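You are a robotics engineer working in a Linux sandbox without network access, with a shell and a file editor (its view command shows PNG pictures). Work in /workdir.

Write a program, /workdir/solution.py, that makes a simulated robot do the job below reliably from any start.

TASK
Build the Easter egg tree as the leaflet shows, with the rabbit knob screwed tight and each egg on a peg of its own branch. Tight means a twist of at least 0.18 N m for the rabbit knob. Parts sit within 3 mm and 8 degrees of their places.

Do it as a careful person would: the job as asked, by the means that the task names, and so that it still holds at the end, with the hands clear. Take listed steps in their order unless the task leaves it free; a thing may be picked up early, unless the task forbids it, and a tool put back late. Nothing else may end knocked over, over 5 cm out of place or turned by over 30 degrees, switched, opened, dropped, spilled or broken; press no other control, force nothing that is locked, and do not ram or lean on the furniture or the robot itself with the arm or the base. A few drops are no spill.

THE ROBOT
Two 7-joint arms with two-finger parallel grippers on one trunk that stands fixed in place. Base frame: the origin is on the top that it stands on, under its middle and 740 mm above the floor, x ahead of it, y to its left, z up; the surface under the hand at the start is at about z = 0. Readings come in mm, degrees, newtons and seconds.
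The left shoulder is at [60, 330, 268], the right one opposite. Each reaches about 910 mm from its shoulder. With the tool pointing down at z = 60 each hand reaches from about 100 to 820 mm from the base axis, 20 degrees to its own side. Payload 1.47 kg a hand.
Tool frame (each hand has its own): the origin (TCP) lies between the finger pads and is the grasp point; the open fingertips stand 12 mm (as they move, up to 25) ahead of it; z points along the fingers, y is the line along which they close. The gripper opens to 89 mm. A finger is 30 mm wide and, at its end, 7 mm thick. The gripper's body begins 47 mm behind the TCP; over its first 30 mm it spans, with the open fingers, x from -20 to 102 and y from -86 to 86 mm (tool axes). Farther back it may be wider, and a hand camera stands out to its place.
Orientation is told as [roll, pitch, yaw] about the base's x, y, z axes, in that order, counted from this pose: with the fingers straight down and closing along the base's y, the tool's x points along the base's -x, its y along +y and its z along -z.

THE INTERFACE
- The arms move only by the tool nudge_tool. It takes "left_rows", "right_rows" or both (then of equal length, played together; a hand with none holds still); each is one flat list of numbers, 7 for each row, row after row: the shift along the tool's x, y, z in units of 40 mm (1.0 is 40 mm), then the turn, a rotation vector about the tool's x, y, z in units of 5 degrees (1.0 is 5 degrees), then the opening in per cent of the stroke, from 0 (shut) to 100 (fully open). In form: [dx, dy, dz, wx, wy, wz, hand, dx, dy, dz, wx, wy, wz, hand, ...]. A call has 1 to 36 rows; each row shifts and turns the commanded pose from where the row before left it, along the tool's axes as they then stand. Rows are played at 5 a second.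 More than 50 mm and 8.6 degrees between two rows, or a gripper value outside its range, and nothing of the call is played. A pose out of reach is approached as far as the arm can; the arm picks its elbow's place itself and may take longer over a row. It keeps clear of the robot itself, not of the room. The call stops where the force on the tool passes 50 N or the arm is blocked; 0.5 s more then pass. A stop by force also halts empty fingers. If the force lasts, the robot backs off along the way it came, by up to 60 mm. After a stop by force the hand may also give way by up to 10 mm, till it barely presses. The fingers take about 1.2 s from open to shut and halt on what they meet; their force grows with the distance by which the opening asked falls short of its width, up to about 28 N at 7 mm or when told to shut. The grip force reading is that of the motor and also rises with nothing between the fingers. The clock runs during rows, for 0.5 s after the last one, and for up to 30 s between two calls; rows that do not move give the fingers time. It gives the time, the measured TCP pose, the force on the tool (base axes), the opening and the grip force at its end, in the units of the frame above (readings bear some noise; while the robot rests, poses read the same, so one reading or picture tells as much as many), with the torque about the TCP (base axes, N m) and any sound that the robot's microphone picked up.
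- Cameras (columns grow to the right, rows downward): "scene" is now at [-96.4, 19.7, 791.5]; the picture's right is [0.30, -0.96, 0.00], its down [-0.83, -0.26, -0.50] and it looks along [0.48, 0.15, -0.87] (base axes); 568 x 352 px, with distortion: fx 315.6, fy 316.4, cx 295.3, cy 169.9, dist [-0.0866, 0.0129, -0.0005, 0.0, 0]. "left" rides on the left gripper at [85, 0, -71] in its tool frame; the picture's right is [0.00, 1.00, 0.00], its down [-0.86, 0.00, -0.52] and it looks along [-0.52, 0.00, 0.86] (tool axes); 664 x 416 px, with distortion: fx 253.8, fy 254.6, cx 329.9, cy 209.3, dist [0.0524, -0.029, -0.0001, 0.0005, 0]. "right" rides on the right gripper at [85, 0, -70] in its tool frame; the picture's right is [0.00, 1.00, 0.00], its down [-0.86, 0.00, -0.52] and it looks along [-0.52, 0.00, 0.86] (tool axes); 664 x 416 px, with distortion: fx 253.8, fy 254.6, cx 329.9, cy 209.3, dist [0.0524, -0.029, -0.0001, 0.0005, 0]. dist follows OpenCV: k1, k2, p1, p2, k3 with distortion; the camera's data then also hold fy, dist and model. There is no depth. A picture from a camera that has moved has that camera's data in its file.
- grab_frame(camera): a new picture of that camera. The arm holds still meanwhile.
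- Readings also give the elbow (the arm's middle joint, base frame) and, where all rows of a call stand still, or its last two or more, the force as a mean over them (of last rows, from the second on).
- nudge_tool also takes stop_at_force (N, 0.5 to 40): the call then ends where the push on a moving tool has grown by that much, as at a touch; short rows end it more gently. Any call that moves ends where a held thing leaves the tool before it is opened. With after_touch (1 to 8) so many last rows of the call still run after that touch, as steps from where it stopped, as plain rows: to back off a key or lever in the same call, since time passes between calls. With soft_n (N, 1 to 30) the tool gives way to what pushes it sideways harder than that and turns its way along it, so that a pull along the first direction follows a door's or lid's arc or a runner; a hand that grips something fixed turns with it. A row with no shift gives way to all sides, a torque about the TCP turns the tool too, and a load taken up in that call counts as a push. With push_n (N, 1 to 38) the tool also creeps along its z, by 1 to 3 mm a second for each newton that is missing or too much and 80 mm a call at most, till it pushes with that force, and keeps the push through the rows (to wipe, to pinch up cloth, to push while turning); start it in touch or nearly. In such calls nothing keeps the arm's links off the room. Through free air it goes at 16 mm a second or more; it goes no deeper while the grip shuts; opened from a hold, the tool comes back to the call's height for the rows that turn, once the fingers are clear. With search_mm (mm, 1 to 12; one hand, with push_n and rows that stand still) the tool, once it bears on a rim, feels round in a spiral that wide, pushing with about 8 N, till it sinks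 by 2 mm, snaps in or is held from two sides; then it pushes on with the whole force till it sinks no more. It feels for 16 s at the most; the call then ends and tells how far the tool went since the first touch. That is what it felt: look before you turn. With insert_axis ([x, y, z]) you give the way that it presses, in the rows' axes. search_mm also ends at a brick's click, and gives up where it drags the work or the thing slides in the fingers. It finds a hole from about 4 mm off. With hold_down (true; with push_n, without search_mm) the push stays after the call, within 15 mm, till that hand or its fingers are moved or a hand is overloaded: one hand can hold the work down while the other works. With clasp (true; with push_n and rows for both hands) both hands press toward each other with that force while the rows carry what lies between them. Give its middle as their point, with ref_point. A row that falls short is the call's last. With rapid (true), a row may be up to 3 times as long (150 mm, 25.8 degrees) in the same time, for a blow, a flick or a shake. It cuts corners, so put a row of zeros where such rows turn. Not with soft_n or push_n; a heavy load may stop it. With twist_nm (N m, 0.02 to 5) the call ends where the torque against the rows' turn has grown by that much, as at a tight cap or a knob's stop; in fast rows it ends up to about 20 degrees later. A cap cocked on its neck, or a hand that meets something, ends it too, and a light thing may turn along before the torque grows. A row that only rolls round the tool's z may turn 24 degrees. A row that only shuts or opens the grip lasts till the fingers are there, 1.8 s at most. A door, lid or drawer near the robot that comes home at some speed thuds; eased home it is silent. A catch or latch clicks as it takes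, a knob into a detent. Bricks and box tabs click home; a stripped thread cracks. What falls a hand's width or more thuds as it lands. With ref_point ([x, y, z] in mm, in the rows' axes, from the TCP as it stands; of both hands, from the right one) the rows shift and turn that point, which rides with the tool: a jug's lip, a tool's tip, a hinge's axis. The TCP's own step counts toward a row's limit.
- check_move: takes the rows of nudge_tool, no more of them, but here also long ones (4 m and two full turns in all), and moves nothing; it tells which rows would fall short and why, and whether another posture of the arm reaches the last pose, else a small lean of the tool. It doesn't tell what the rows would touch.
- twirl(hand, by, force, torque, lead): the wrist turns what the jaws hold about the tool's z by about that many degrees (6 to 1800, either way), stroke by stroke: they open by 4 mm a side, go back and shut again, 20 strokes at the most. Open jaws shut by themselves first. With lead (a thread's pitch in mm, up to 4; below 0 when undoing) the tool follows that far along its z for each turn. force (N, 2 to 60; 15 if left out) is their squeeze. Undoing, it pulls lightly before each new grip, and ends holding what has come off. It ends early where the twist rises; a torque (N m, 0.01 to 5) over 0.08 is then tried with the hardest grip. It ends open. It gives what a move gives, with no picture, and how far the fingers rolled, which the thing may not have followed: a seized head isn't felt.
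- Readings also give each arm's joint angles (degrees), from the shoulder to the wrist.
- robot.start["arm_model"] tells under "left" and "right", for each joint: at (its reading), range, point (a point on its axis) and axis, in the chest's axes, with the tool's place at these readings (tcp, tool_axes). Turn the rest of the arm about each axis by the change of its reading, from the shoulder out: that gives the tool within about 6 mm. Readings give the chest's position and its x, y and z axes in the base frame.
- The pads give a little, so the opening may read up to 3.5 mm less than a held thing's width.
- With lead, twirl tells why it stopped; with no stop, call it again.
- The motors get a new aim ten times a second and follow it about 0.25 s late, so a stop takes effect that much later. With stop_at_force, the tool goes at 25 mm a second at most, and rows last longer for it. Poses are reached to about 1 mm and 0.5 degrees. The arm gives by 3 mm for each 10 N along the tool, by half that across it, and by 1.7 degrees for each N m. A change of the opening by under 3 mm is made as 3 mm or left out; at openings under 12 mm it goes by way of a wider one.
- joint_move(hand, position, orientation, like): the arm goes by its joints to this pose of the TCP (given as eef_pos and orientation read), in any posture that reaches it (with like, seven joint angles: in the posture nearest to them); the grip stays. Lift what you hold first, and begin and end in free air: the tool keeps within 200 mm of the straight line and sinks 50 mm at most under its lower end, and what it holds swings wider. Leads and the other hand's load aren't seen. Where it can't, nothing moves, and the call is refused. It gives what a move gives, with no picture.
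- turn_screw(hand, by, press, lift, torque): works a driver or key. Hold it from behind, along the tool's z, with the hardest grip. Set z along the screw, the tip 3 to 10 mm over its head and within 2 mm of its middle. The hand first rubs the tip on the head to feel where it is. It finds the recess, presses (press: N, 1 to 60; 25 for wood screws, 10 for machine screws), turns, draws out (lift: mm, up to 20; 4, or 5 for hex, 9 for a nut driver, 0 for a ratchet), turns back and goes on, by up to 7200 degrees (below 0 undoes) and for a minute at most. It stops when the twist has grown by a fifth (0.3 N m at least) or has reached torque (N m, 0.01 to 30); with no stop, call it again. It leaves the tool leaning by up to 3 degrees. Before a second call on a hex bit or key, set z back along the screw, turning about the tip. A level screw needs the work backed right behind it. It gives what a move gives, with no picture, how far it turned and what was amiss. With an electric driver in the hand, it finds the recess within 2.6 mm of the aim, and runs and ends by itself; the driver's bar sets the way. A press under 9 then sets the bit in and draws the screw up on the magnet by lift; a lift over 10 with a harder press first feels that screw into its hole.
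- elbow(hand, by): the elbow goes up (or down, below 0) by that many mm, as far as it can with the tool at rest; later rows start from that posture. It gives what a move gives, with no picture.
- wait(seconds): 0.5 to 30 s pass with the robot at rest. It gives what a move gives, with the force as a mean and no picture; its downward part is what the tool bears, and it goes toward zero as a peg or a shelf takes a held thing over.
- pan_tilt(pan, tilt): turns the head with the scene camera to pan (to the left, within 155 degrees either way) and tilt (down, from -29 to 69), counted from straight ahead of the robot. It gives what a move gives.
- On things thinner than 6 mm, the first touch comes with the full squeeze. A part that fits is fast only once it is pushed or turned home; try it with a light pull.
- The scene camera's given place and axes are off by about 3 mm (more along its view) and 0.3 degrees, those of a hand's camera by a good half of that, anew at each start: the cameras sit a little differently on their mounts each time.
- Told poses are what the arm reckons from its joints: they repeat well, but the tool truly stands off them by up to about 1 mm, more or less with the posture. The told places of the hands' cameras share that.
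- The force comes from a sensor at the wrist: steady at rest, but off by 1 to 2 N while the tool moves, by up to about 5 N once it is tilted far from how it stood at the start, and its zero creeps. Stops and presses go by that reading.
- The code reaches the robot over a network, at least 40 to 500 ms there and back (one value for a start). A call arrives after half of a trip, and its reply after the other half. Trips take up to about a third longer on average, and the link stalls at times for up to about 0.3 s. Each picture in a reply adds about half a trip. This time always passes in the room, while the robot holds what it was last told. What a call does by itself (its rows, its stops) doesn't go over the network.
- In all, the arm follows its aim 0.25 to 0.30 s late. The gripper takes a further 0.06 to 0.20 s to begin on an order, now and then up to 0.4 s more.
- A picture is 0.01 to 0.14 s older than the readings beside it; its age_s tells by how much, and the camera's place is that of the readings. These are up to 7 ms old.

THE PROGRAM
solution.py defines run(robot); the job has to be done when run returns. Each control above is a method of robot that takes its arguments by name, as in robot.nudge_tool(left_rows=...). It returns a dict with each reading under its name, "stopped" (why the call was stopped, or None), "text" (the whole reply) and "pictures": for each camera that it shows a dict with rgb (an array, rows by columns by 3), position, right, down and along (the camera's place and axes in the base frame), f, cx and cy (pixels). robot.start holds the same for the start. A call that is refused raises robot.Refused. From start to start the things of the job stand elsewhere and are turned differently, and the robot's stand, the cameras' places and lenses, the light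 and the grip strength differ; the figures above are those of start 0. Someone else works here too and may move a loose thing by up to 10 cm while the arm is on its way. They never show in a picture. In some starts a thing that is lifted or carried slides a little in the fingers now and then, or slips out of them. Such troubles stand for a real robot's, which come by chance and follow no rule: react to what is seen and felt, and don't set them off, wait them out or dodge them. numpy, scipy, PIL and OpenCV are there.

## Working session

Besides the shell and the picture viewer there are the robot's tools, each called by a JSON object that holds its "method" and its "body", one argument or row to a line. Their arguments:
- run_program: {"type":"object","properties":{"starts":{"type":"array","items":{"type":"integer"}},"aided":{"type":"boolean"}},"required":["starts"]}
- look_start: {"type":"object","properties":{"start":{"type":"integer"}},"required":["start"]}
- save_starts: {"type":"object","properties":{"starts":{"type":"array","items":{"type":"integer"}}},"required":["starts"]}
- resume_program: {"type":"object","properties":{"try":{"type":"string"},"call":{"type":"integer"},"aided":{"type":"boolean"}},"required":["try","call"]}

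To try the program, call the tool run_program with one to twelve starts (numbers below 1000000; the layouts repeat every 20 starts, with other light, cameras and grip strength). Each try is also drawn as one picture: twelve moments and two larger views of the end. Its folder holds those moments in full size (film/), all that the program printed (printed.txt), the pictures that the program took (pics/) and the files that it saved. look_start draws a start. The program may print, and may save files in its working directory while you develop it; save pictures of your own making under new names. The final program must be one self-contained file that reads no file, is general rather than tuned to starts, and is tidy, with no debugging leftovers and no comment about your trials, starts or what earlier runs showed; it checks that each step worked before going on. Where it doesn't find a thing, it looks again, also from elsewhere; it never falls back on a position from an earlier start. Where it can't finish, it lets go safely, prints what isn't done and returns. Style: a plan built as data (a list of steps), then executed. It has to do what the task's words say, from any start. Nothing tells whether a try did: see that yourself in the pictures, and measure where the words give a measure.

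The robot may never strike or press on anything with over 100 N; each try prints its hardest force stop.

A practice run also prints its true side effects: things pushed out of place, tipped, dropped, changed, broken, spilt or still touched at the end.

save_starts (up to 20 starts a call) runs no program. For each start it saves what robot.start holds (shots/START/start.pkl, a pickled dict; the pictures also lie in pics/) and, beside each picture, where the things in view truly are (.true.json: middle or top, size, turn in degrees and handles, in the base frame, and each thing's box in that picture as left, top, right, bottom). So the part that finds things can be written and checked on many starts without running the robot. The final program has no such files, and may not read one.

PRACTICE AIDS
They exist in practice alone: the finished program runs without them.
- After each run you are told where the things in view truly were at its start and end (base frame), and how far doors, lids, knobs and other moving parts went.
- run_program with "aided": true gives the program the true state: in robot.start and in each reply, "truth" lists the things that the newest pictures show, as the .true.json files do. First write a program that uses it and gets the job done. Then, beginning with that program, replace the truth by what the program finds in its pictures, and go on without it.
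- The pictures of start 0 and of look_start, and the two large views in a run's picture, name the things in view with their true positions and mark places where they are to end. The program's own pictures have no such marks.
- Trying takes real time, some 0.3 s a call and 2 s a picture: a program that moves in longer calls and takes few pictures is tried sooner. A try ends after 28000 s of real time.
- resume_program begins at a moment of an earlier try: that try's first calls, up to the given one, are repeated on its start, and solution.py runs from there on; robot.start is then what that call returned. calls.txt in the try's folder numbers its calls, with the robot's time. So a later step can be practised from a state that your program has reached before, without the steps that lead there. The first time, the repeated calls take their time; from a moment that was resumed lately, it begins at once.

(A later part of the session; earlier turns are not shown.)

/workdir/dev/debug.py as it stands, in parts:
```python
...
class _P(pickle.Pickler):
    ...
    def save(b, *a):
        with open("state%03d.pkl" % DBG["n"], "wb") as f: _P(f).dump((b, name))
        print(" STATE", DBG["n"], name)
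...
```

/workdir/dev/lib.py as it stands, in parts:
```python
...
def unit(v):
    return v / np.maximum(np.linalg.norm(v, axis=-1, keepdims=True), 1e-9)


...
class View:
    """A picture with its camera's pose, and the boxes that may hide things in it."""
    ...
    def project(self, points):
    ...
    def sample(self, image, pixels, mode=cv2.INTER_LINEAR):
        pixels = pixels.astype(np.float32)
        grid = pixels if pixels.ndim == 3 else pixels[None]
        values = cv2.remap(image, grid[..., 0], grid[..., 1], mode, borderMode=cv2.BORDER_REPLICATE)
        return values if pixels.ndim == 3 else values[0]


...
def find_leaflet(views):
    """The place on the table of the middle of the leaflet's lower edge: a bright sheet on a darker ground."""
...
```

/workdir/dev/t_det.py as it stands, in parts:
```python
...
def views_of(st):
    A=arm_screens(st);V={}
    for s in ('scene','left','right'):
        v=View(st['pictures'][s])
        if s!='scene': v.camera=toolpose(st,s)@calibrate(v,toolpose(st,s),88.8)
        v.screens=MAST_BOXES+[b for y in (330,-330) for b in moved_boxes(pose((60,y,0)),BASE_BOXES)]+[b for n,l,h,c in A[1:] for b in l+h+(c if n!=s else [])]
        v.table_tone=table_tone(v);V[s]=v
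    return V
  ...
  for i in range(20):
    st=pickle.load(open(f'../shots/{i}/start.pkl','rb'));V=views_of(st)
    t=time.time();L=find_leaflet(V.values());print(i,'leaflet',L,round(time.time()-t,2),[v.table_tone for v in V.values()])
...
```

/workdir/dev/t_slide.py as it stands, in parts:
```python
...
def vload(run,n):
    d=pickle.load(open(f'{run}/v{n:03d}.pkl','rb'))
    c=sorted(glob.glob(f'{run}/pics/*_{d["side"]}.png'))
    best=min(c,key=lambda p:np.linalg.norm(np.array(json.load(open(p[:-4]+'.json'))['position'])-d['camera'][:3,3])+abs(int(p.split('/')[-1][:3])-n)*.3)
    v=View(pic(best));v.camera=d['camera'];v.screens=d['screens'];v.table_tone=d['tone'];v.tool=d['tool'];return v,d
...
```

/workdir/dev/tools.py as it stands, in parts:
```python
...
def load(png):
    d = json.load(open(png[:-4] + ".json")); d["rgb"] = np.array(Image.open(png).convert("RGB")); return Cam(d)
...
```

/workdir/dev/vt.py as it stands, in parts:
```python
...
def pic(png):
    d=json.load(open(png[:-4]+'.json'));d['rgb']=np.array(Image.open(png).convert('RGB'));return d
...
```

```bash
cd /workdir/dev; cat > t_catch.py <<'E'
import re,glob,sys,numpy as np,pickle
np.set_printoptions(suppress=True,precision=1,linewidth=200)
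v=lambda s:np.array(s.split(),float)
MOUTH={'longest branch':157,'long branch':109,'short branch':61,'shortest branch':13}
S=[]
for f in sorted(f for p in sys.argv[1].split(',') for f in glob.glob(f'/workdir/runs/{p}*/log.txt')):
    seq=[]
    for l in open(f):
        m=re.match(r' PICK #\d+ t=\d+ (.*?) \[.* off=(\S+) .* to \[(.*)\]',l)
        if m:
            kind=m[1];off=float(m[2]);z=v(m[3])[2];seq=[]
            mouth=MOUTH.get(kind) or (11 if kind!='bead' else 197-min((54,102,150),key=lambda h:abs(h+31-z)))
        m=re.match(r' D #(\d+) (home|CATCH) \[(.*?)\] (free|\[(.*?)\])',l)
        if m:
            seq.append((v(m[3]),v(m[5]) if m[5] else np.zeros(2)))
            if m[2]=='home': S.append((f.split('/')[-2][-2:],kind,off,mouth,seq));seq=[]
pickle.dump(S,open('catch.pkl','wb'))
from collections import Counter
for fam in ('branch','bead','knob','egg'):
    X=[s for s in S if s[1].endswith(fam)];c=np.array([s[4][-1][0] for s in X])
    print(fam,sorted(Counter(len(s[4])-1 for s in X).items()),'home at',c.mean(0),c.std(0))
    for r,kind,off,mouth,seq in X:
        if len(seq)>1: print('  ',r,kind[:8],off,' | '.join('%s d=%.1f h=%.1f f=%s'%(p[:2],np.linalg.norm(p[:2]-seq[-1][0][:2]),p[2]-mouth,f) for p,f in seq[:-1]),'->',seq[-1][0])
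E
python3 t_catch.py 026 | cut -c1-330
```

```text
branch [(0, 22), (1, 8), (2, 4), (3, 2)] home at [-0.3 -0.2  0.3] [0.8 0.5 0.5]
   32 shortest 0.0 [-1.4 -0.1] d=0.1 h=-5.2 f=[-0.6 -0.2] -> [-1.3 -0.   0.8]
   34 longest  76.0 [-0.3  0.5] d=0.8 h=-4.5 f=[0.2 0. ] | [-1.7 -0.2] d=2.0 h=-3.3 f=[ 1.1 -0.2] -> [ 0.3 -0.  -0.2]
   35 longest  76.0 [-0.2  0.4] d=1.5 h=-4.1 f=[ 0.1 -0.3] | [-0.6  0. ] d=1.8 h=-3.6 f=[ 0.8 -0.2] -> [ 1.2 -0.2  0.2]
   35 long bra 88.0 [-0.3 -0.4] d=1.0 h=-2.2 f=[0.9 0.1] -> [ 0.7 -0.3 -0.2]
   37 longest  76.0 [0.1 0.5] d=1.6 h=-4.2 f=[ 1.  -0.3] -> [ 1.6 -0.   0.4]
   37 long bra 76.0 [ 0.2 -0.3] d=0.9 h=-3.8 f=[0.8 0. ] | [-2.9 -0.1] d=3.7 h=0.1 f=[0.7 0.9] | [-2.4  0.7] d=3.5 h=0.2 f=[0.2 0. ] -> [ 0.7 -1.  -0.4]
   37 short br 42.0 [-0.7  0.7] d=0.9 h=-4.8 f=[ 0.3 -0.5] | [-0.8  0.2] d=0.8 h=-3.9 f=[ 0.5 -0. ] -> [-0.   0.1  0.1]
   38 longest  76.0 [-0.9  0. ] d=2.2 h=-29.9 f=[ 0.4 -0. ] -> [-1.9 -2.   0.7]
   38 long bra 76.0 [ 0.9 -0.2] d=0.8 h=-3.3 f=[ 0.9 -0.3] | [ 1.9 -0.7] d=0.4 h=-3.1 f=[-0.5  0.5] | [-0.3 -0.2] d=1.9 h=-1.3 f=[ 1.1 -0.3] -> [ 1.5 -0.8  1.1]
   38 short br 42.0 [-0.6 -0.1] d=1.2 h=-3.8 f=[-0.3  0.1] -> [-1.5  0.7  0.3]
   39 longest  76.0 [-0.5  0.3] d=0.6 h=-4.3 f=[ 0.4 -0.2] | [-1.4 -0.1] d=0.9 h=-2.4 f=[ 1.2 -0.1] -> [-0.5 -0.3 -0.1]
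   39 shortest 0.0 [-1.3  0.1] d=0.5 h=-3.6 f=[-2.  -0.4] -> [-1.6 -0.3 -0.1]
   42 long bra 76.0 [-0.5 -0.2] d=0.1 h=-5.1 f=[-0.1  0.3] -> [-0.5 -0.1  0.2]
   42 shortest 0.0 [-1.2  0.3] d=0.9 h=-3.6 f=[-0.4 -0.3] -> [-2.  -0.2  0. ]
bead [(0, 22), (1, 1), (2, 4)] home at [-0.2 -0.   0.4] [0.8 0.5 0.4]
   32 bead 11.0 [0.  0.5] d=1.6 h=-3.6 f=[ 0.  -0.1] | [-1.2 -0.2] d=2.6 h=-3.2 f=[ 1.8 -0.3] -> [ 1.4 -0.3  0.7]
   35 bead 11.0 [-0.2  0.3] d=0.9 h=-4.3 f=[0.2 0.2] | [-1.2  0.7] d=1.8 h=-3.4 f=[ 0.7 -0.3] -> [0.6 0.7 0.3]
   37 bead 11.0 [-0.1 -0.6] d=0.9 h=-4.1 f=[0.2 0.2] | [-0.6 -0.1] d=1.5 h=-5.2 f=[ 1.9 -0.5] -> [ 0.7 -0.9  0.9]
   37 bead 11.0 [-0.8 -0.5] d=1.6 h=-25.9 f=[-0.2  0.3] -> [-2.1  0.4  0.6]
   38 bead 11.0 [0.3 0.3] d=1.1 h=-4.4 f=[-0.  -0.1] | [-1.   0.3] d=2.4 h=-3.4 f=[ 0.1 -0.2] -> [1.4 0.6 0.7]
knob [(0, 7), (1, 2)] home at [-0.9 -0.1  5.5] [0.4 0.3 0.3]
   32 rabbit k 0.0 [0.1 0.7] d=1.5 h=-0.5 f=[-0.4 -0.2] -> [-1.2 -0.1  5.7]
   37 rabbit k 0.0 [-0.2  0.2] d=1.2 h=-1.8 f=[-0.7 -0.4] -> [-1.3 -0.3  5.8]
egg [(0, 60), (1, 10), (2, 2)] home at [-0.5  0.   0.7] [0.5 0.3 1.6]
   32 pink egg 0.0 [-0.4 -0.4] d=0.7 h=-3.9 f=[-0.2 -0. ] -> [-1.  -0.   6.9]
   33 yellow e 0.0 [0.3 0. ] d=0.9 h=-4.0 f=[-0.8  0.2] -> [-0.6  0.3  0.1]
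   34 blue egg 3.0 [-0.9  0.1] d=0.4 h=-3.1 f=[-0.7 -0.4] -> [-0.7 -0.2 -0.3]
   34 blue egg -3.0 [-0.5  1.2] d=0.9 h=-2.1 f=[0.4 0.8] -> [0.3 1.5 0.3]
   35 purple e 0.0 [ 0. -0.] d=1.7 h=-3.9 f=[-0.4  0. ] -> [-1.7 -0.2 -0.1]
   36 blue egg 3.0 [-1.3 -0.5] d=0.3 h=-3.3 f=[-0.7  0.3] -> [-1.3 -0.2  1.9]
   36 blue egg 3.0 [-0.5  0.1] d=0.9 h=-3.5 f=[-0.4  0.1] -> [-1.3  0.4  0.2]
   37 purple e 0.0 [0.1 0.2] d=1.3 h=-3.8 f=[0. 0.] | [-1.8  0.2] d=0.6 h=-3.4 f=[ 1.5 -0. ] -> [-1.2 -0.  -0.4]
   39 pink egg 3.0 [-0.  -0.2] d=0.8 h=-2.8 f=[-0.1 -0.3] | [-2.4 -0.6] d=3.2 h=-0.1 f=[ 0.3 -0.1] -> [ 0.8 -0.2  5.5]
   39 pink egg 3.0 [-1.  -0.1] d=0.2 h=-3.7 f=[-0.1  0.1] -> [-0.8  0.  -0. ]
   39 yellow e 5.0 [-0.1  0. ] d=1.7 h=-3.1 f=[-0.7  0.1] -> [-1.8 -0.2 -0.3]
   42 blue egg 3.0 [-0.9 -0.1] d=1.1 h=-2.6 f=[-2.5  0. ] -> [-2.  -0.4 -0.3]
```

```bash
cd /workdir/dev; cat > t_wall.py <<'E'
from t_det import *
ims=[]
for i in [19,*range(0,19,2),'r39']:
    if i=='r39':
        v=View(pic('/workdir/runs/026_start39/pics/000_scene.png'));L=np.array([535,55,0.])
    else:
        st=pickle.load(open(f'../shots/{i}/start.pkl','rb'));V=views_of(st);L=find_leaflet(V.values());v=V['scene']
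    ys,xs=np.meshgrid(np.arange(700,-700,-1.5),np.arange(300,120,-1.5))
    im=v.sample(v.rgb,v.project(L+np.stack([xs,ys,0*xs],-1)),cv2.INTER_CUBIC).clip(0,255);im=(255*(im/255)**.6).astype(np.uint8)
    for x,c in ((213,(255,0,0)),(228,(0,0,255))): im[int((300-x)/1.5),::6]=c
    cv2.putText(im,f'{i} {L[:2]}',(5,110),0,.5,(255,255,0));ims.append(im)
Image.fromarray(np.concatenate(ims)).save('../pics/z.png')
E
python3 t_wall.py
```

```text
(no output)
```

View /workdir/pics/z.png

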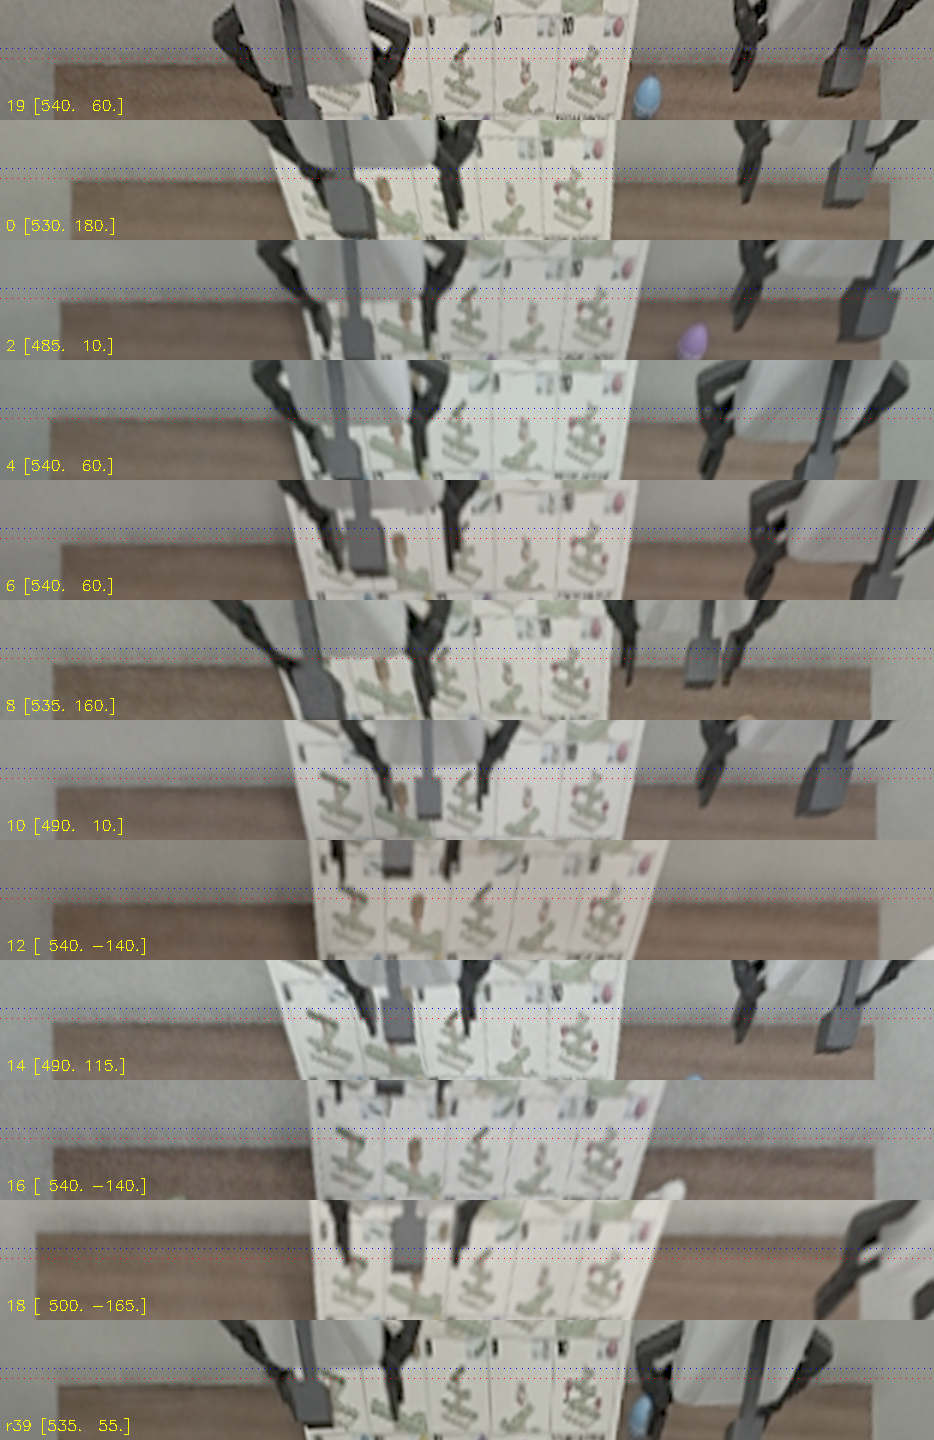

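```bash
cd /workdir/dev; cat > t_leaf2.py <<'E'
from t_slide import *
from t_det import views_of
for run in sorted(glob.glob('/workdir/runs/02[136]*')):
    fs=sorted(glob.glob(run+'/v*.pkl'));out=[]
    for f in fs:
        d=pickle.load(open(f,'rb'))
        if d['side']=='scene': out.append(find_leaflet([vload(run,int(f[-7:-4]))[0]]))
    print(run[-11:],d['leaflet'][:2],*[o if o is None else o[:2] for o in out[:4]])
st=pickle.load(open('../shots/18/start.pkl','rb'));V=views_of(st);print([find_leaflet([v]) for v in V.values()])
im=np.zeros((416,568+664*2,3),np.uint8);x=0
for v in V.values(): im[:v.size[1],x:x+v.size[0]]=v.rgb;x+=v.size[0]
Image.fromarray(im).save('../pics/z.png')
E
python3 t_leaf2.py; for r in 33 37 35 32; do L=../runs/026_start$r/log.txt; echo == $r; grep -v "lag \[\|^\* " $L | grep -B9 -A2 "Setback.*\(clear way\|blocked\|touched\|slipped\)" | cut -c1-210; done
```

```text
021_start21 [ 540. -140.] [ 540. -145.] [ 540. -145.]
021_start22 [490.  10.] [485.   5.]
021_start23 [540. 155.] [540. 155.] [540. 150.]
021_start24 [540.  60.] [545.  60.] [545.  60.] [545.  65.]
021_start28 [540. 155.] [535. 150.] [535. 150.] [535. 150.] [535. 150.]
021_start31 [540. 165.] [535. 160.] [535. 160.] [535. 160.] [535. 160.]
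023_start22 [490.  10.] [485.   5.]
023_start25 [535. -40.] [535. -45.] [540. -50.] [540. -45.]
023_start26 [540.  60.] [540.  60.] [540.  60.] [540.  60.]
023_start27 [535.  60.] [535.  65.] [525.  65.] [530.  60.]
023_start29 [480. -40.] [480. -40.] [480. -35.] [485. -40.] [485. -40.]
023_start30 [490.  10.] [480.  15.] [480.  15.] [480.  10.]
026_start32 [ 540. -140.] [ 535. -135.] [ 535. -135.] [ 535. -135.] [ 535. -135.]
026_start33 [540.  10.] [535.  15.] [545.  10.] [540.  10.]
026_start34 [485. 110.] [480. 105.] [485. 105.]
026_start35 [540.  55.] [530.  50.] [530.  50.] [535.  50.]
026_start36 [ 540. -140.] [ 540. -140.] [ 545. -140.]
026_start37 [535.  25.] [540.  30.] [540.  30.] [540.  30.] [540.  30.]
026_start38 [ 500. -165.] [ 500. -170.] [ 495. -160.] [ 495. -160.] [ 495. -160.]
026_start39 [535.  55.] [535.  55.] [530.  60.] [530.  60.] [530.  60.]
026_start42 [490.  10.] [485.  10.] [485.  15.] [485.  15.]
[array([ 500., -165.,    0.]), array([ 495., -165.,    0.]), array([ 495., -165.,    0.])]
== 33
  #131 t=330 nudge l n=8  p=[338.5, -17.8, 360.9] o=[-0.3, 0.2, 167.4] F=[0.0, 0.0, 0.2] M=[-0.01, 0.0, -0.01] w=43.5 q=[29, -6, 21, 102, 2, 84, 37] 
  #132 t=333 joint l n=0  p=[233.0, -167.0, 360.1] o=[0.1, -0.1, 28.6] F=[0.1, 0.2, -0.1] M=[-0.03, 0.02, 0.0] w=43.5 q=[67, 10, 4, 82, -1, 87, -80] 
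  #133 t=339 nudge l n=20  p=[73.5, -195.6, 85.9] o=[-0.4, 55.1, 10.1] F=[0.4, -0.2, 0.3] M=[0.04, 0.12, -0.06] w=88.7 q=[60, 32, 10, 109, 55, 66, -137] 
  #134 picture left
   seen rabbit knob 53.4 -199.8 lying
  #135 t=342 nudge l n=5  p=[74.1, -194.1, 66.0] o=[-0.3, 55.1, 14.9] F=[0.2, 0.1, 0.7] M=[0.03, 0.07, -0.04] w=47.3 q=[62, 32, 8, 113, 60, 62, -139] 
  #136 t=344 nudge l n=9 {'stop_at_force': 5} p=[74.1, -193.8, 28.0] o=[-0.3, 55.1, 15.3] F=[0.4, -0.4, 0.6] M=[0.07, 0.1, -0.1] w=46.9 q=[61, 37, 9, 112, 62, 59, -142] 
  #137 t=346 nudge l n=2  p=[74.0, -193.7, 28.0] o=[0.1, 55.1, 15.7] F=[0.3, 0.0, 1.1] M=[0.04, 0.07, -0.06] w=31.6 q=[61, 37, 9, 112, 62, 59, -142] 
  #138 t=348 nudge l n=4  p=[74.5, -193.5, 86.2] o=[0.1, 55.1, 15.7] F=[0.3, -0.1, 0.3] M=[0.03, 0.1, -0.06] w=31.6 q=[60, 30, 10, 114, 60, 62, -136] 
Setback in step 'screw on rabbit knob': there is no clear way for the left hand
 STATE 138 recover
  #139 picture left
== 37
  #93 t=202 nudge l n=9  p=[486.2, 116.1, 271.7] o=[-0.2, 0.1, -156.7] F=[-0.2, -0.5, -0.7] M=[0.08, -0.02, 0.0] w=43.2 q=[-4, 0, 31, 110, 0, 70, 50] 
  #94 picture left
 C #94 long branch s=0.94 n=127 k=1 colour 0.80 contrast 0.68 share 0.96 dz 0.4
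Done: thread long branch
 STATE 94 thread
 PICK #94 t=202 bead [ 133. -237.   17.] left c=5.5 off=11 lean=41 roll=67>57 J3=0 aside=60 to [426.  90. 135.]
  #95 t=205 nudge l n=8  p=[485.3, 115.2, 359.8] o=[0.2, -0.1, -156.8] F=[0.1, -0.3, -0.1] M=[0.03, 0.01, 0.0] w=43.2 q=[-3, 0, 30, 95, 0, 85, 50] 
  #96 t=207 joint l n=0  p=[213.9, -187.8, 359.7] o=[0.1, 0.0, 173.4] F=[0.4, -0.3, -0.3] M=[0.04, 0.07, -0.01] w=42.8 q=[72, 13, 2, 79, 0, 88, 67] 
  #97 t=212 nudge l n=19  p=[164.3, -239.8, 98.7] o=[-0.3, -41.3, 164.8] F=[-0.7, -0.4, -0.2] M=[0.03, -0.04, -0.05] w=88.8 q=[61, 51, 10, 67, 24, 89, 47] stops so far: 1 | stopped in row 19 (left hand): the ar
Setback in step 'thread bead': the left hand did not arrive: stopped in row 19 (left hand): the arm was blocked (arm near the robot's body); the commanded pose is now the measured one
 STATE 97 recover
  #98 picture left
== 35
 PICK #65 t=160 long branch [197. 514.   7.] left c=8.9 off=76 lean=-0 roll=-34>-45 J3=-0 aside=60 to [292.  14. 115.]
  #66 t=164 nudge r n=11  p=[314.8, 84.6, 360.7] o=[-0.3, -0.2, 156.2] F=[0.1, 0.4, 0.0] M=[-0.07, 0.02, 0.0] w=48.5 q=[51, 2, 8, 93, 0, 85, 82] 
  #67 t=168 joint r n=0  p=[275.3, -701.6, 390.2] o=[0.0, 0.0, 120.2] F=[0.3, 0.3, 0.3] M=[-0.04, 0.05, -0.01] w=48.5 q=[-60, -8, 0, 99, 0, 89, 0] 
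  #68 t=170 joint l n=0  p=[274.2, 526.9, 361.0] o=[0.2, 0.2, -171.3] F=[0.0, 0.0, -0.1] M=[0.0, 0.01, -0.01] w=43.2 q=[-44, -36, 1, 127, 1, 89, -34] 
  #69 t=174 nudge l n=13  p=[271.1, 526.5, 96.0] o=[-0.3, -0.4, -171.2] F=[0.0, 0.1, 0.1] M=[-0.03, -0.01, -0.01] w=88.8 q=[-42, -23, -1, 163, -1, 40, -33] 
  #70 picture left
   seen long branch 198.0 512.2
  #71 t=177 nudge l n=4  p=[271.4, 524.6, 76.6] o=[-0.4, -0.3, -171.2] F=[0.2, 0.1, 0.2] M=[-0.01, 0.02, -0.01] w=43.2 q=[-42, -19, -1, 165, -1, 34, -32] 
  #72 t=179 nudge l n=11 {'stop_at_force': 5} p=[272.0, 524.5, 37.7] o=[-0.3, 0.1, -171.2] F=[-0.3, -0.8, 1.8] M=[0.01, -0.01, -0.01] w=42.8 q=[-41, -10, -2, 166, -1, 24, -33] stopped in row 10 (left hand): TOU
Setback in step 'thread long branch': the hand touched something beside the long branch
 STATE 72 recover
  #73 t=181 nudge l n=3  p=[272.2, 524.0, 67.6] o=[-0.2, 0.1, -171.1] F=[0.0, 0.0, 0.1] M=[0.0, 0.0, -0.01] w=43.2 q=[-41, -17, -2, 165, -1, 32, -33] 
== 32
  #155 t=434 joint r n=0  p=[341.6, -400.0, 360.2] o=[-0.1, 0.3, 145.5] F=[-0.4, -0.1, 0.3] M=[0.01, -0.08, 0.0] w=48.3 q=[24, -41, -24, 127, -16, 92, 39] 
  #156 t=438 nudge r n=13  p=[316.2, -395.2, 92.2] o=[0.2, -35.4, 145.6] F=[-0.6, 0.4, -0.4] M=[-0.04, -0.04, -0.05] w=88.3 q=[31, 5, -52, 139, 11, 74, 6] 
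  #157 picture right
   seen pink egg 395.8 -296.0; rabbit knob 305.6 -386.3 lying; blue egg 178.3 -230.8
  #158 t=441 nudge r n=4  p=[316.9, -396.2, 72.3] o=[0.2, -35.4, 144.9] F=[-0.6, 0.4, -0.6] M=[-0.04, -0.03, -0.03] w=46.7 q=[32, 10, -54, 139, 15, 71, 2] 
  #159 t=444 nudge r n=9 {'stop_at_force': 5} p=[318.8, -395.6, 33.7] o=[-0.1, -35.0, 145.0] F=[-0.5, 0.5, -0.5] M=[-0.05, -0.04, -0.03] w=46.7 q=[29, 18, -49, 140, 23, 66, -4] 
  #160 t=446 nudge r n=2  p=[318.7, -395.6, 33.7] o=[-0.1, -35.0, 145.0] F=[-0.6, 0.4, -0.4] M=[-0.05, -0.04, -0.04] w=31.7 q=[29, 18, -49, 140, 23, 66, -4] 
  #161 t=448 nudge r n=4  p=[318.9, -395.6, 91.8] o=[-0.2, -34.9, 145.0] F=[-0.5, 0.5, -0.7] M=[-0.03, 0.0, -0.04] w=0.0 q=[32, 5, -54, 139, 12, 73, 6] stopped in row 4 (right hand): the held thing left the too
  #162 t=450 nudge r n=2  p=[319.2, -395.7, 91.6] o=[-0.1, -35.0, 145.0] F=[-0.4, 0.6, -0.5] M=[-0.06, -0.02, -0.02] w=47.4 q=[32, 5, -54, 139, 12, 73, 6] 
Setback in step 'screw on rabbit knob': the rabbit knob slipped out of the right hand
 STATE 162 recover
  #163 picture right
```

View /workdir/pics/z.png

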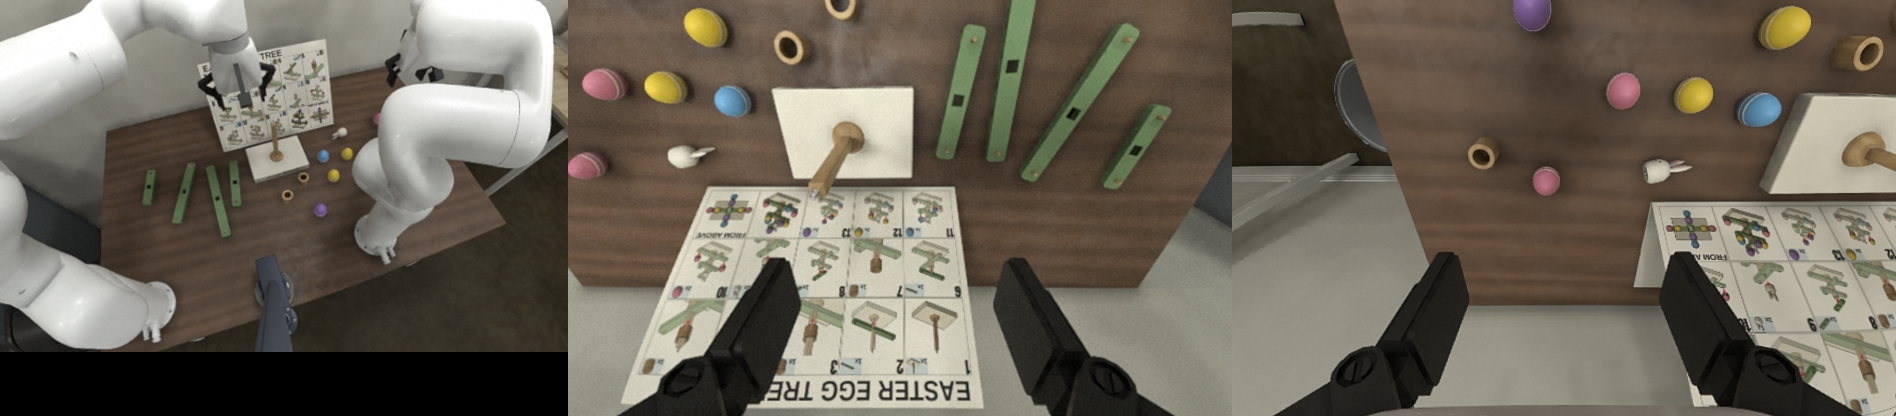

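```bash
cd /workdir/dev; cat > /tmp/t.py <<'E'
from lib import *
import pickle
np.set_printoptions(suppress=True,precision=1,linewidth=200)
Catch = namedtuple("Catch", "offset depth push")
def likeliest_offset(catches):
    spots = np.array(list(itertools.product(np.linspace(-4, 4, 33), np.linspace(-4, 4, 33), [0])))
    offsets, depths, pushes = map(np.array, zip(*catches))
    ways = spots[:, None] - offsets
    fars = np.linalg.norm(ways, axis=-1)
    misses = depths - np.maximum(5 - fars, 0)
    misses -= misses.sum(1, keepdims=True) / (len(catches) + 0.5)
    odds = 4 * (unit(ways) * np.tanh(pushes)).sum(-1) - 4 * np.exp(-2 * fars ** 2) - 2 * np.log1p(2*misses ** 2)
    return spots[np.argmax(odds.sum(1) - np.linalg.norm(spots, axis=1))]
if __name__=='__main__':
  S=pickle.load(open('catch.pkl','rb'))
  v=np.array
  S.append(('38','egg',0,11,[(v(a),v(b)) for a,b in [((-.1,.2,11.4),(0,0)),((-2.8,0,11.5),(.1,0)),((1,-.8,9.8),(-.2,-.3)),((.2,-1.6,8.6),(.2,-.5)),((0,2.4,11.6),(-.1,0)),((-2.4,0,11.6),(-.1,.3)),((2.2,.3,11.7),(-.1,-.2)),((.3,-2.7,0),(0,0))]]))
  for r,kind,off,mouth,seq in S:
    C=[Catch(p*(1,1,0),mouth-p[2],np.r_[f,0]) for p,f in seq[:-1] if mouth-p[2]<7]
    if C: print(r,kind[:8],*[f'{c.offset[:2]}{c.depth:.1f}{c.push[:2]}=>{likeliest_offset(C[:k+1])[:2]} ' for k,c in enumerate(C)],'home',seq[-1][0][:2])
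  rng=np.random.default_rng(0)
  for sd in (.8,1.6):
    N=[]
    for i in range(400):
        c=np.r_[rng.normal(0,sd,2),0];dz=rng.normal(0,.7);C=[];a=np.zeros(3)
        while len(C)<12:
            p=a+np.r_[rng.normal(0,.45,2),0];d=np.linalg.norm(p-c)
            if d<rng.uniform(.5,1.1): break
            f=unit(c-p)*rng.exponential(.6)*(d<3.5)+np.r_[rng.normal(0,.18,2),0]
            C.append(Catch(p,max(5-d*1.15,0)+dz+rng.normal(0,.5),f));a=likeliest_offset(C)
        N.append(len(C))
    print(sd,np.bincount(N))
E
PYTHONPATH=.:$PYTHONPATH python3 /tmp/t.py
```

```text
32 bead [0.  0.5]3.6[ 0.  -0.1]=>[ 0.  -0.8]  [-1.2 -0.2]3.2[ 1.8 -0.3]=>[ 0.2 -0.8]  home [ 1.4 -0.3]
32 shortest [-1.4 -0.1]5.2[-0.6 -0.2]=>[-2.2 -0.8]  home [-1.3 -0. ]
32 rabbit k [0.1 0.7]0.5[-0.4 -0.2]=>[-1.2 -0.8]  home [-1.2 -0.1]
32 pink egg [-0.4 -0.4]3.9[-0.2 -0. ]=>[-1.2  0.5]  home [-1. -0.]
33 yellow e [0.3 0. ]4.0[-0.8  0.2]=>[-0.8  0.2]  home [-0.6  0.3]
34 longest  [-0.3  0.5]4.5[0.2 0. ]=>[0.8 0. ]  [-1.7 -0.2]3.3[ 1.1 -0.2]=>[ 0.5 -0.2]  home [ 0.3 -0. ]
34 blue egg [-0.9  0.1]3.1[-0.7 -0.4]=>[-2.  -0.8]  home [-0.7 -0.2]
34 blue egg [-0.5  1.2]2.1[0.4 0.8]=>[0.8 2.5]  home [0.3 1.5]
35 longest  [-0.2  0.4]4.1[ 0.1 -0.3]=>[ 0.2 -0.8]  [-0.6  0. ]3.6[ 0.8 -0.2]=>[ 0.8 -0.5]  home [ 1.2 -0.2]
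35 long bra [-0.3 -0.4]2.2[0.9 0.1]=>[1.2 0. ]  home [ 0.7 -0.3]
35 bead [-0.2  0.3]4.3[0.2 0.2]=>[0.8 1. ]  [-1.2  0.7]3.4[ 0.7 -0.3]=>[1.  0.5]  home [0.6 0.7]
35 purple e [ 0. -0.]3.9[-0.4  0. ]=>[-1.2  0. ]  home [-1.7 -0.2]
36 blue egg [-1.3 -0.5]3.3[-0.7  0.3]=>[-2.2  0.5]  home [-1.3 -0.2]
36 blue egg [-0.5  0.1]3.5[-0.4  0.1]=>[-1.8  0.5]  home [-1.3  0.4]
37 longest  [0.1 0.5]4.2[ 1.  -0.3]=>[1.2 0. ]  home [ 1.6 -0. ]
37 bead [-0.1 -0.6]4.1[0.2 0.2]=>[0.5 0.5]  [-0.6 -0.1]5.2[ 1.9 -0.5]=>[0.8 0.2]  home [ 0.7 -0.9]
37 long bra [ 0.2 -0.3]3.8[0.8 0. ]=>[ 1.5 -0.2]  [-2.9 -0.1]-0.1[0.7 0.9]=>[1.5 0. ]  [-2.4  0.7]-0.2[0.2 0. ]=>[ 1.5 -0.2]  home [ 0.7 -1. ]
37 short br [-0.7  0.7]4.8[ 0.3 -0.5]=>[0. 0.]  [-0.8  0.2]3.9[ 0.5 -0. ]=>[0.5 0. ]  home [-0.   0.1]
37 rabbit k [-0.2  0.2]1.8[-0.7 -0.4]=>[-1.5 -0.8]  home [-1.3 -0.3]
37 purple e [0.1 0.2]3.8[0. 0.]=>[-0.2 -1. ]  [-1.8  0.2]3.4[ 1.5 -0. ]=>[-0.5 -0.8]  home [-1.2 -0. ]
38 long bra [ 0.9 -0.2]3.3[ 0.9 -0.3]=>[ 2.  -0.8]  [ 1.9 -0.7]3.1[-0.5  0.5]=>[1.8 0.5]  [-0.3 -0.2]1.3[ 1.1 -0.3]=>[1.8 0.2]  home [ 1.5 -0.8]
38 bead [0.3 0.3]4.4[-0.  -0.1]=>[-0.2 -0.8]  [-1.   0.3]3.4[ 0.1 -0.2]=>[ 0.5 -0.8]  home [1.4 0.6]
38 short br [-0.6 -0.1]3.8[-0.3  0.1]=>[-1.5  0.8]  home [-1.5  0.7]
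39 longest  [-0.5  0.3]4.3[ 0.4 -0.2]=>[ 0.5 -0.2]  [-1.4 -0.1]2.4[ 1.2 -0.1]=>[0.8 0. ]  home [-0.5 -0.3]
39 shortest [-1.3  0.1]3.6[-2.  -0.4]=>[-2.5 -0.5]  home [-1.6 -0.3]
39 pink egg [-0.  -0.2]2.8[-0.1 -0.3]=>[-0.5 -1.5]  [-2.4 -0.6]0.1[ 0.3 -0.1]=>[ 1. -1.]  home [ 0.8 -0.2]
39 pink egg [-1.  -0.1]3.7[-0.1  0.1]=>[0.2 0.2]  home [-0.8  0. ]
39 yellow e [-0.1  0. ]3.1[-0.7  0.1]=>[-1.5  0.2]  home [-1.8 -0.2]
42 long bra [-0.5 -0.2]5.1[-0.1  0.3]=>[-0.2  0.8]  home [-0.5 -0.1]
42 shortest [-1.2  0.3]3.6[-0.4 -0.3]=>[-2.  -0.8]  home [-2.  -0.2]
42 blue egg [-0.9 -0.1]2.6[-2.5  0. ]=>[-2.5  0. ]  home [-2.  -0.4]
38 egg [-0.1  0.2]-0.4[0 0]=>[ 0.5 -1.2]  [-2.8  0. ]-0.5[0.1 0. ]=>[-0.5 -1.2]  [ 1.  -0.8]1.2[-0.2 -0.3]=>[ 0.  -2.2]  [ 0.2 -1.6]2.4[ 0.2 -0.5]=>[ 0.2 -3. ]  [0.  2.4]-0.6[-0.1  0. ]=>[ 0.2 -3.8]  [-2.4  0. ]-0.6[-0.1  0.3]=>[ 0.5 -4. ]  [2.2 0.3]-0.7[-0.1 -0.2]=>[ 0.2 -4. ]  home [ 0.3 -2.7]
0.8 [115 148  75  31  24   6   1]
1.6 [ 37 100  90  79  35  25   9  16   3   2   0   2   2]
```

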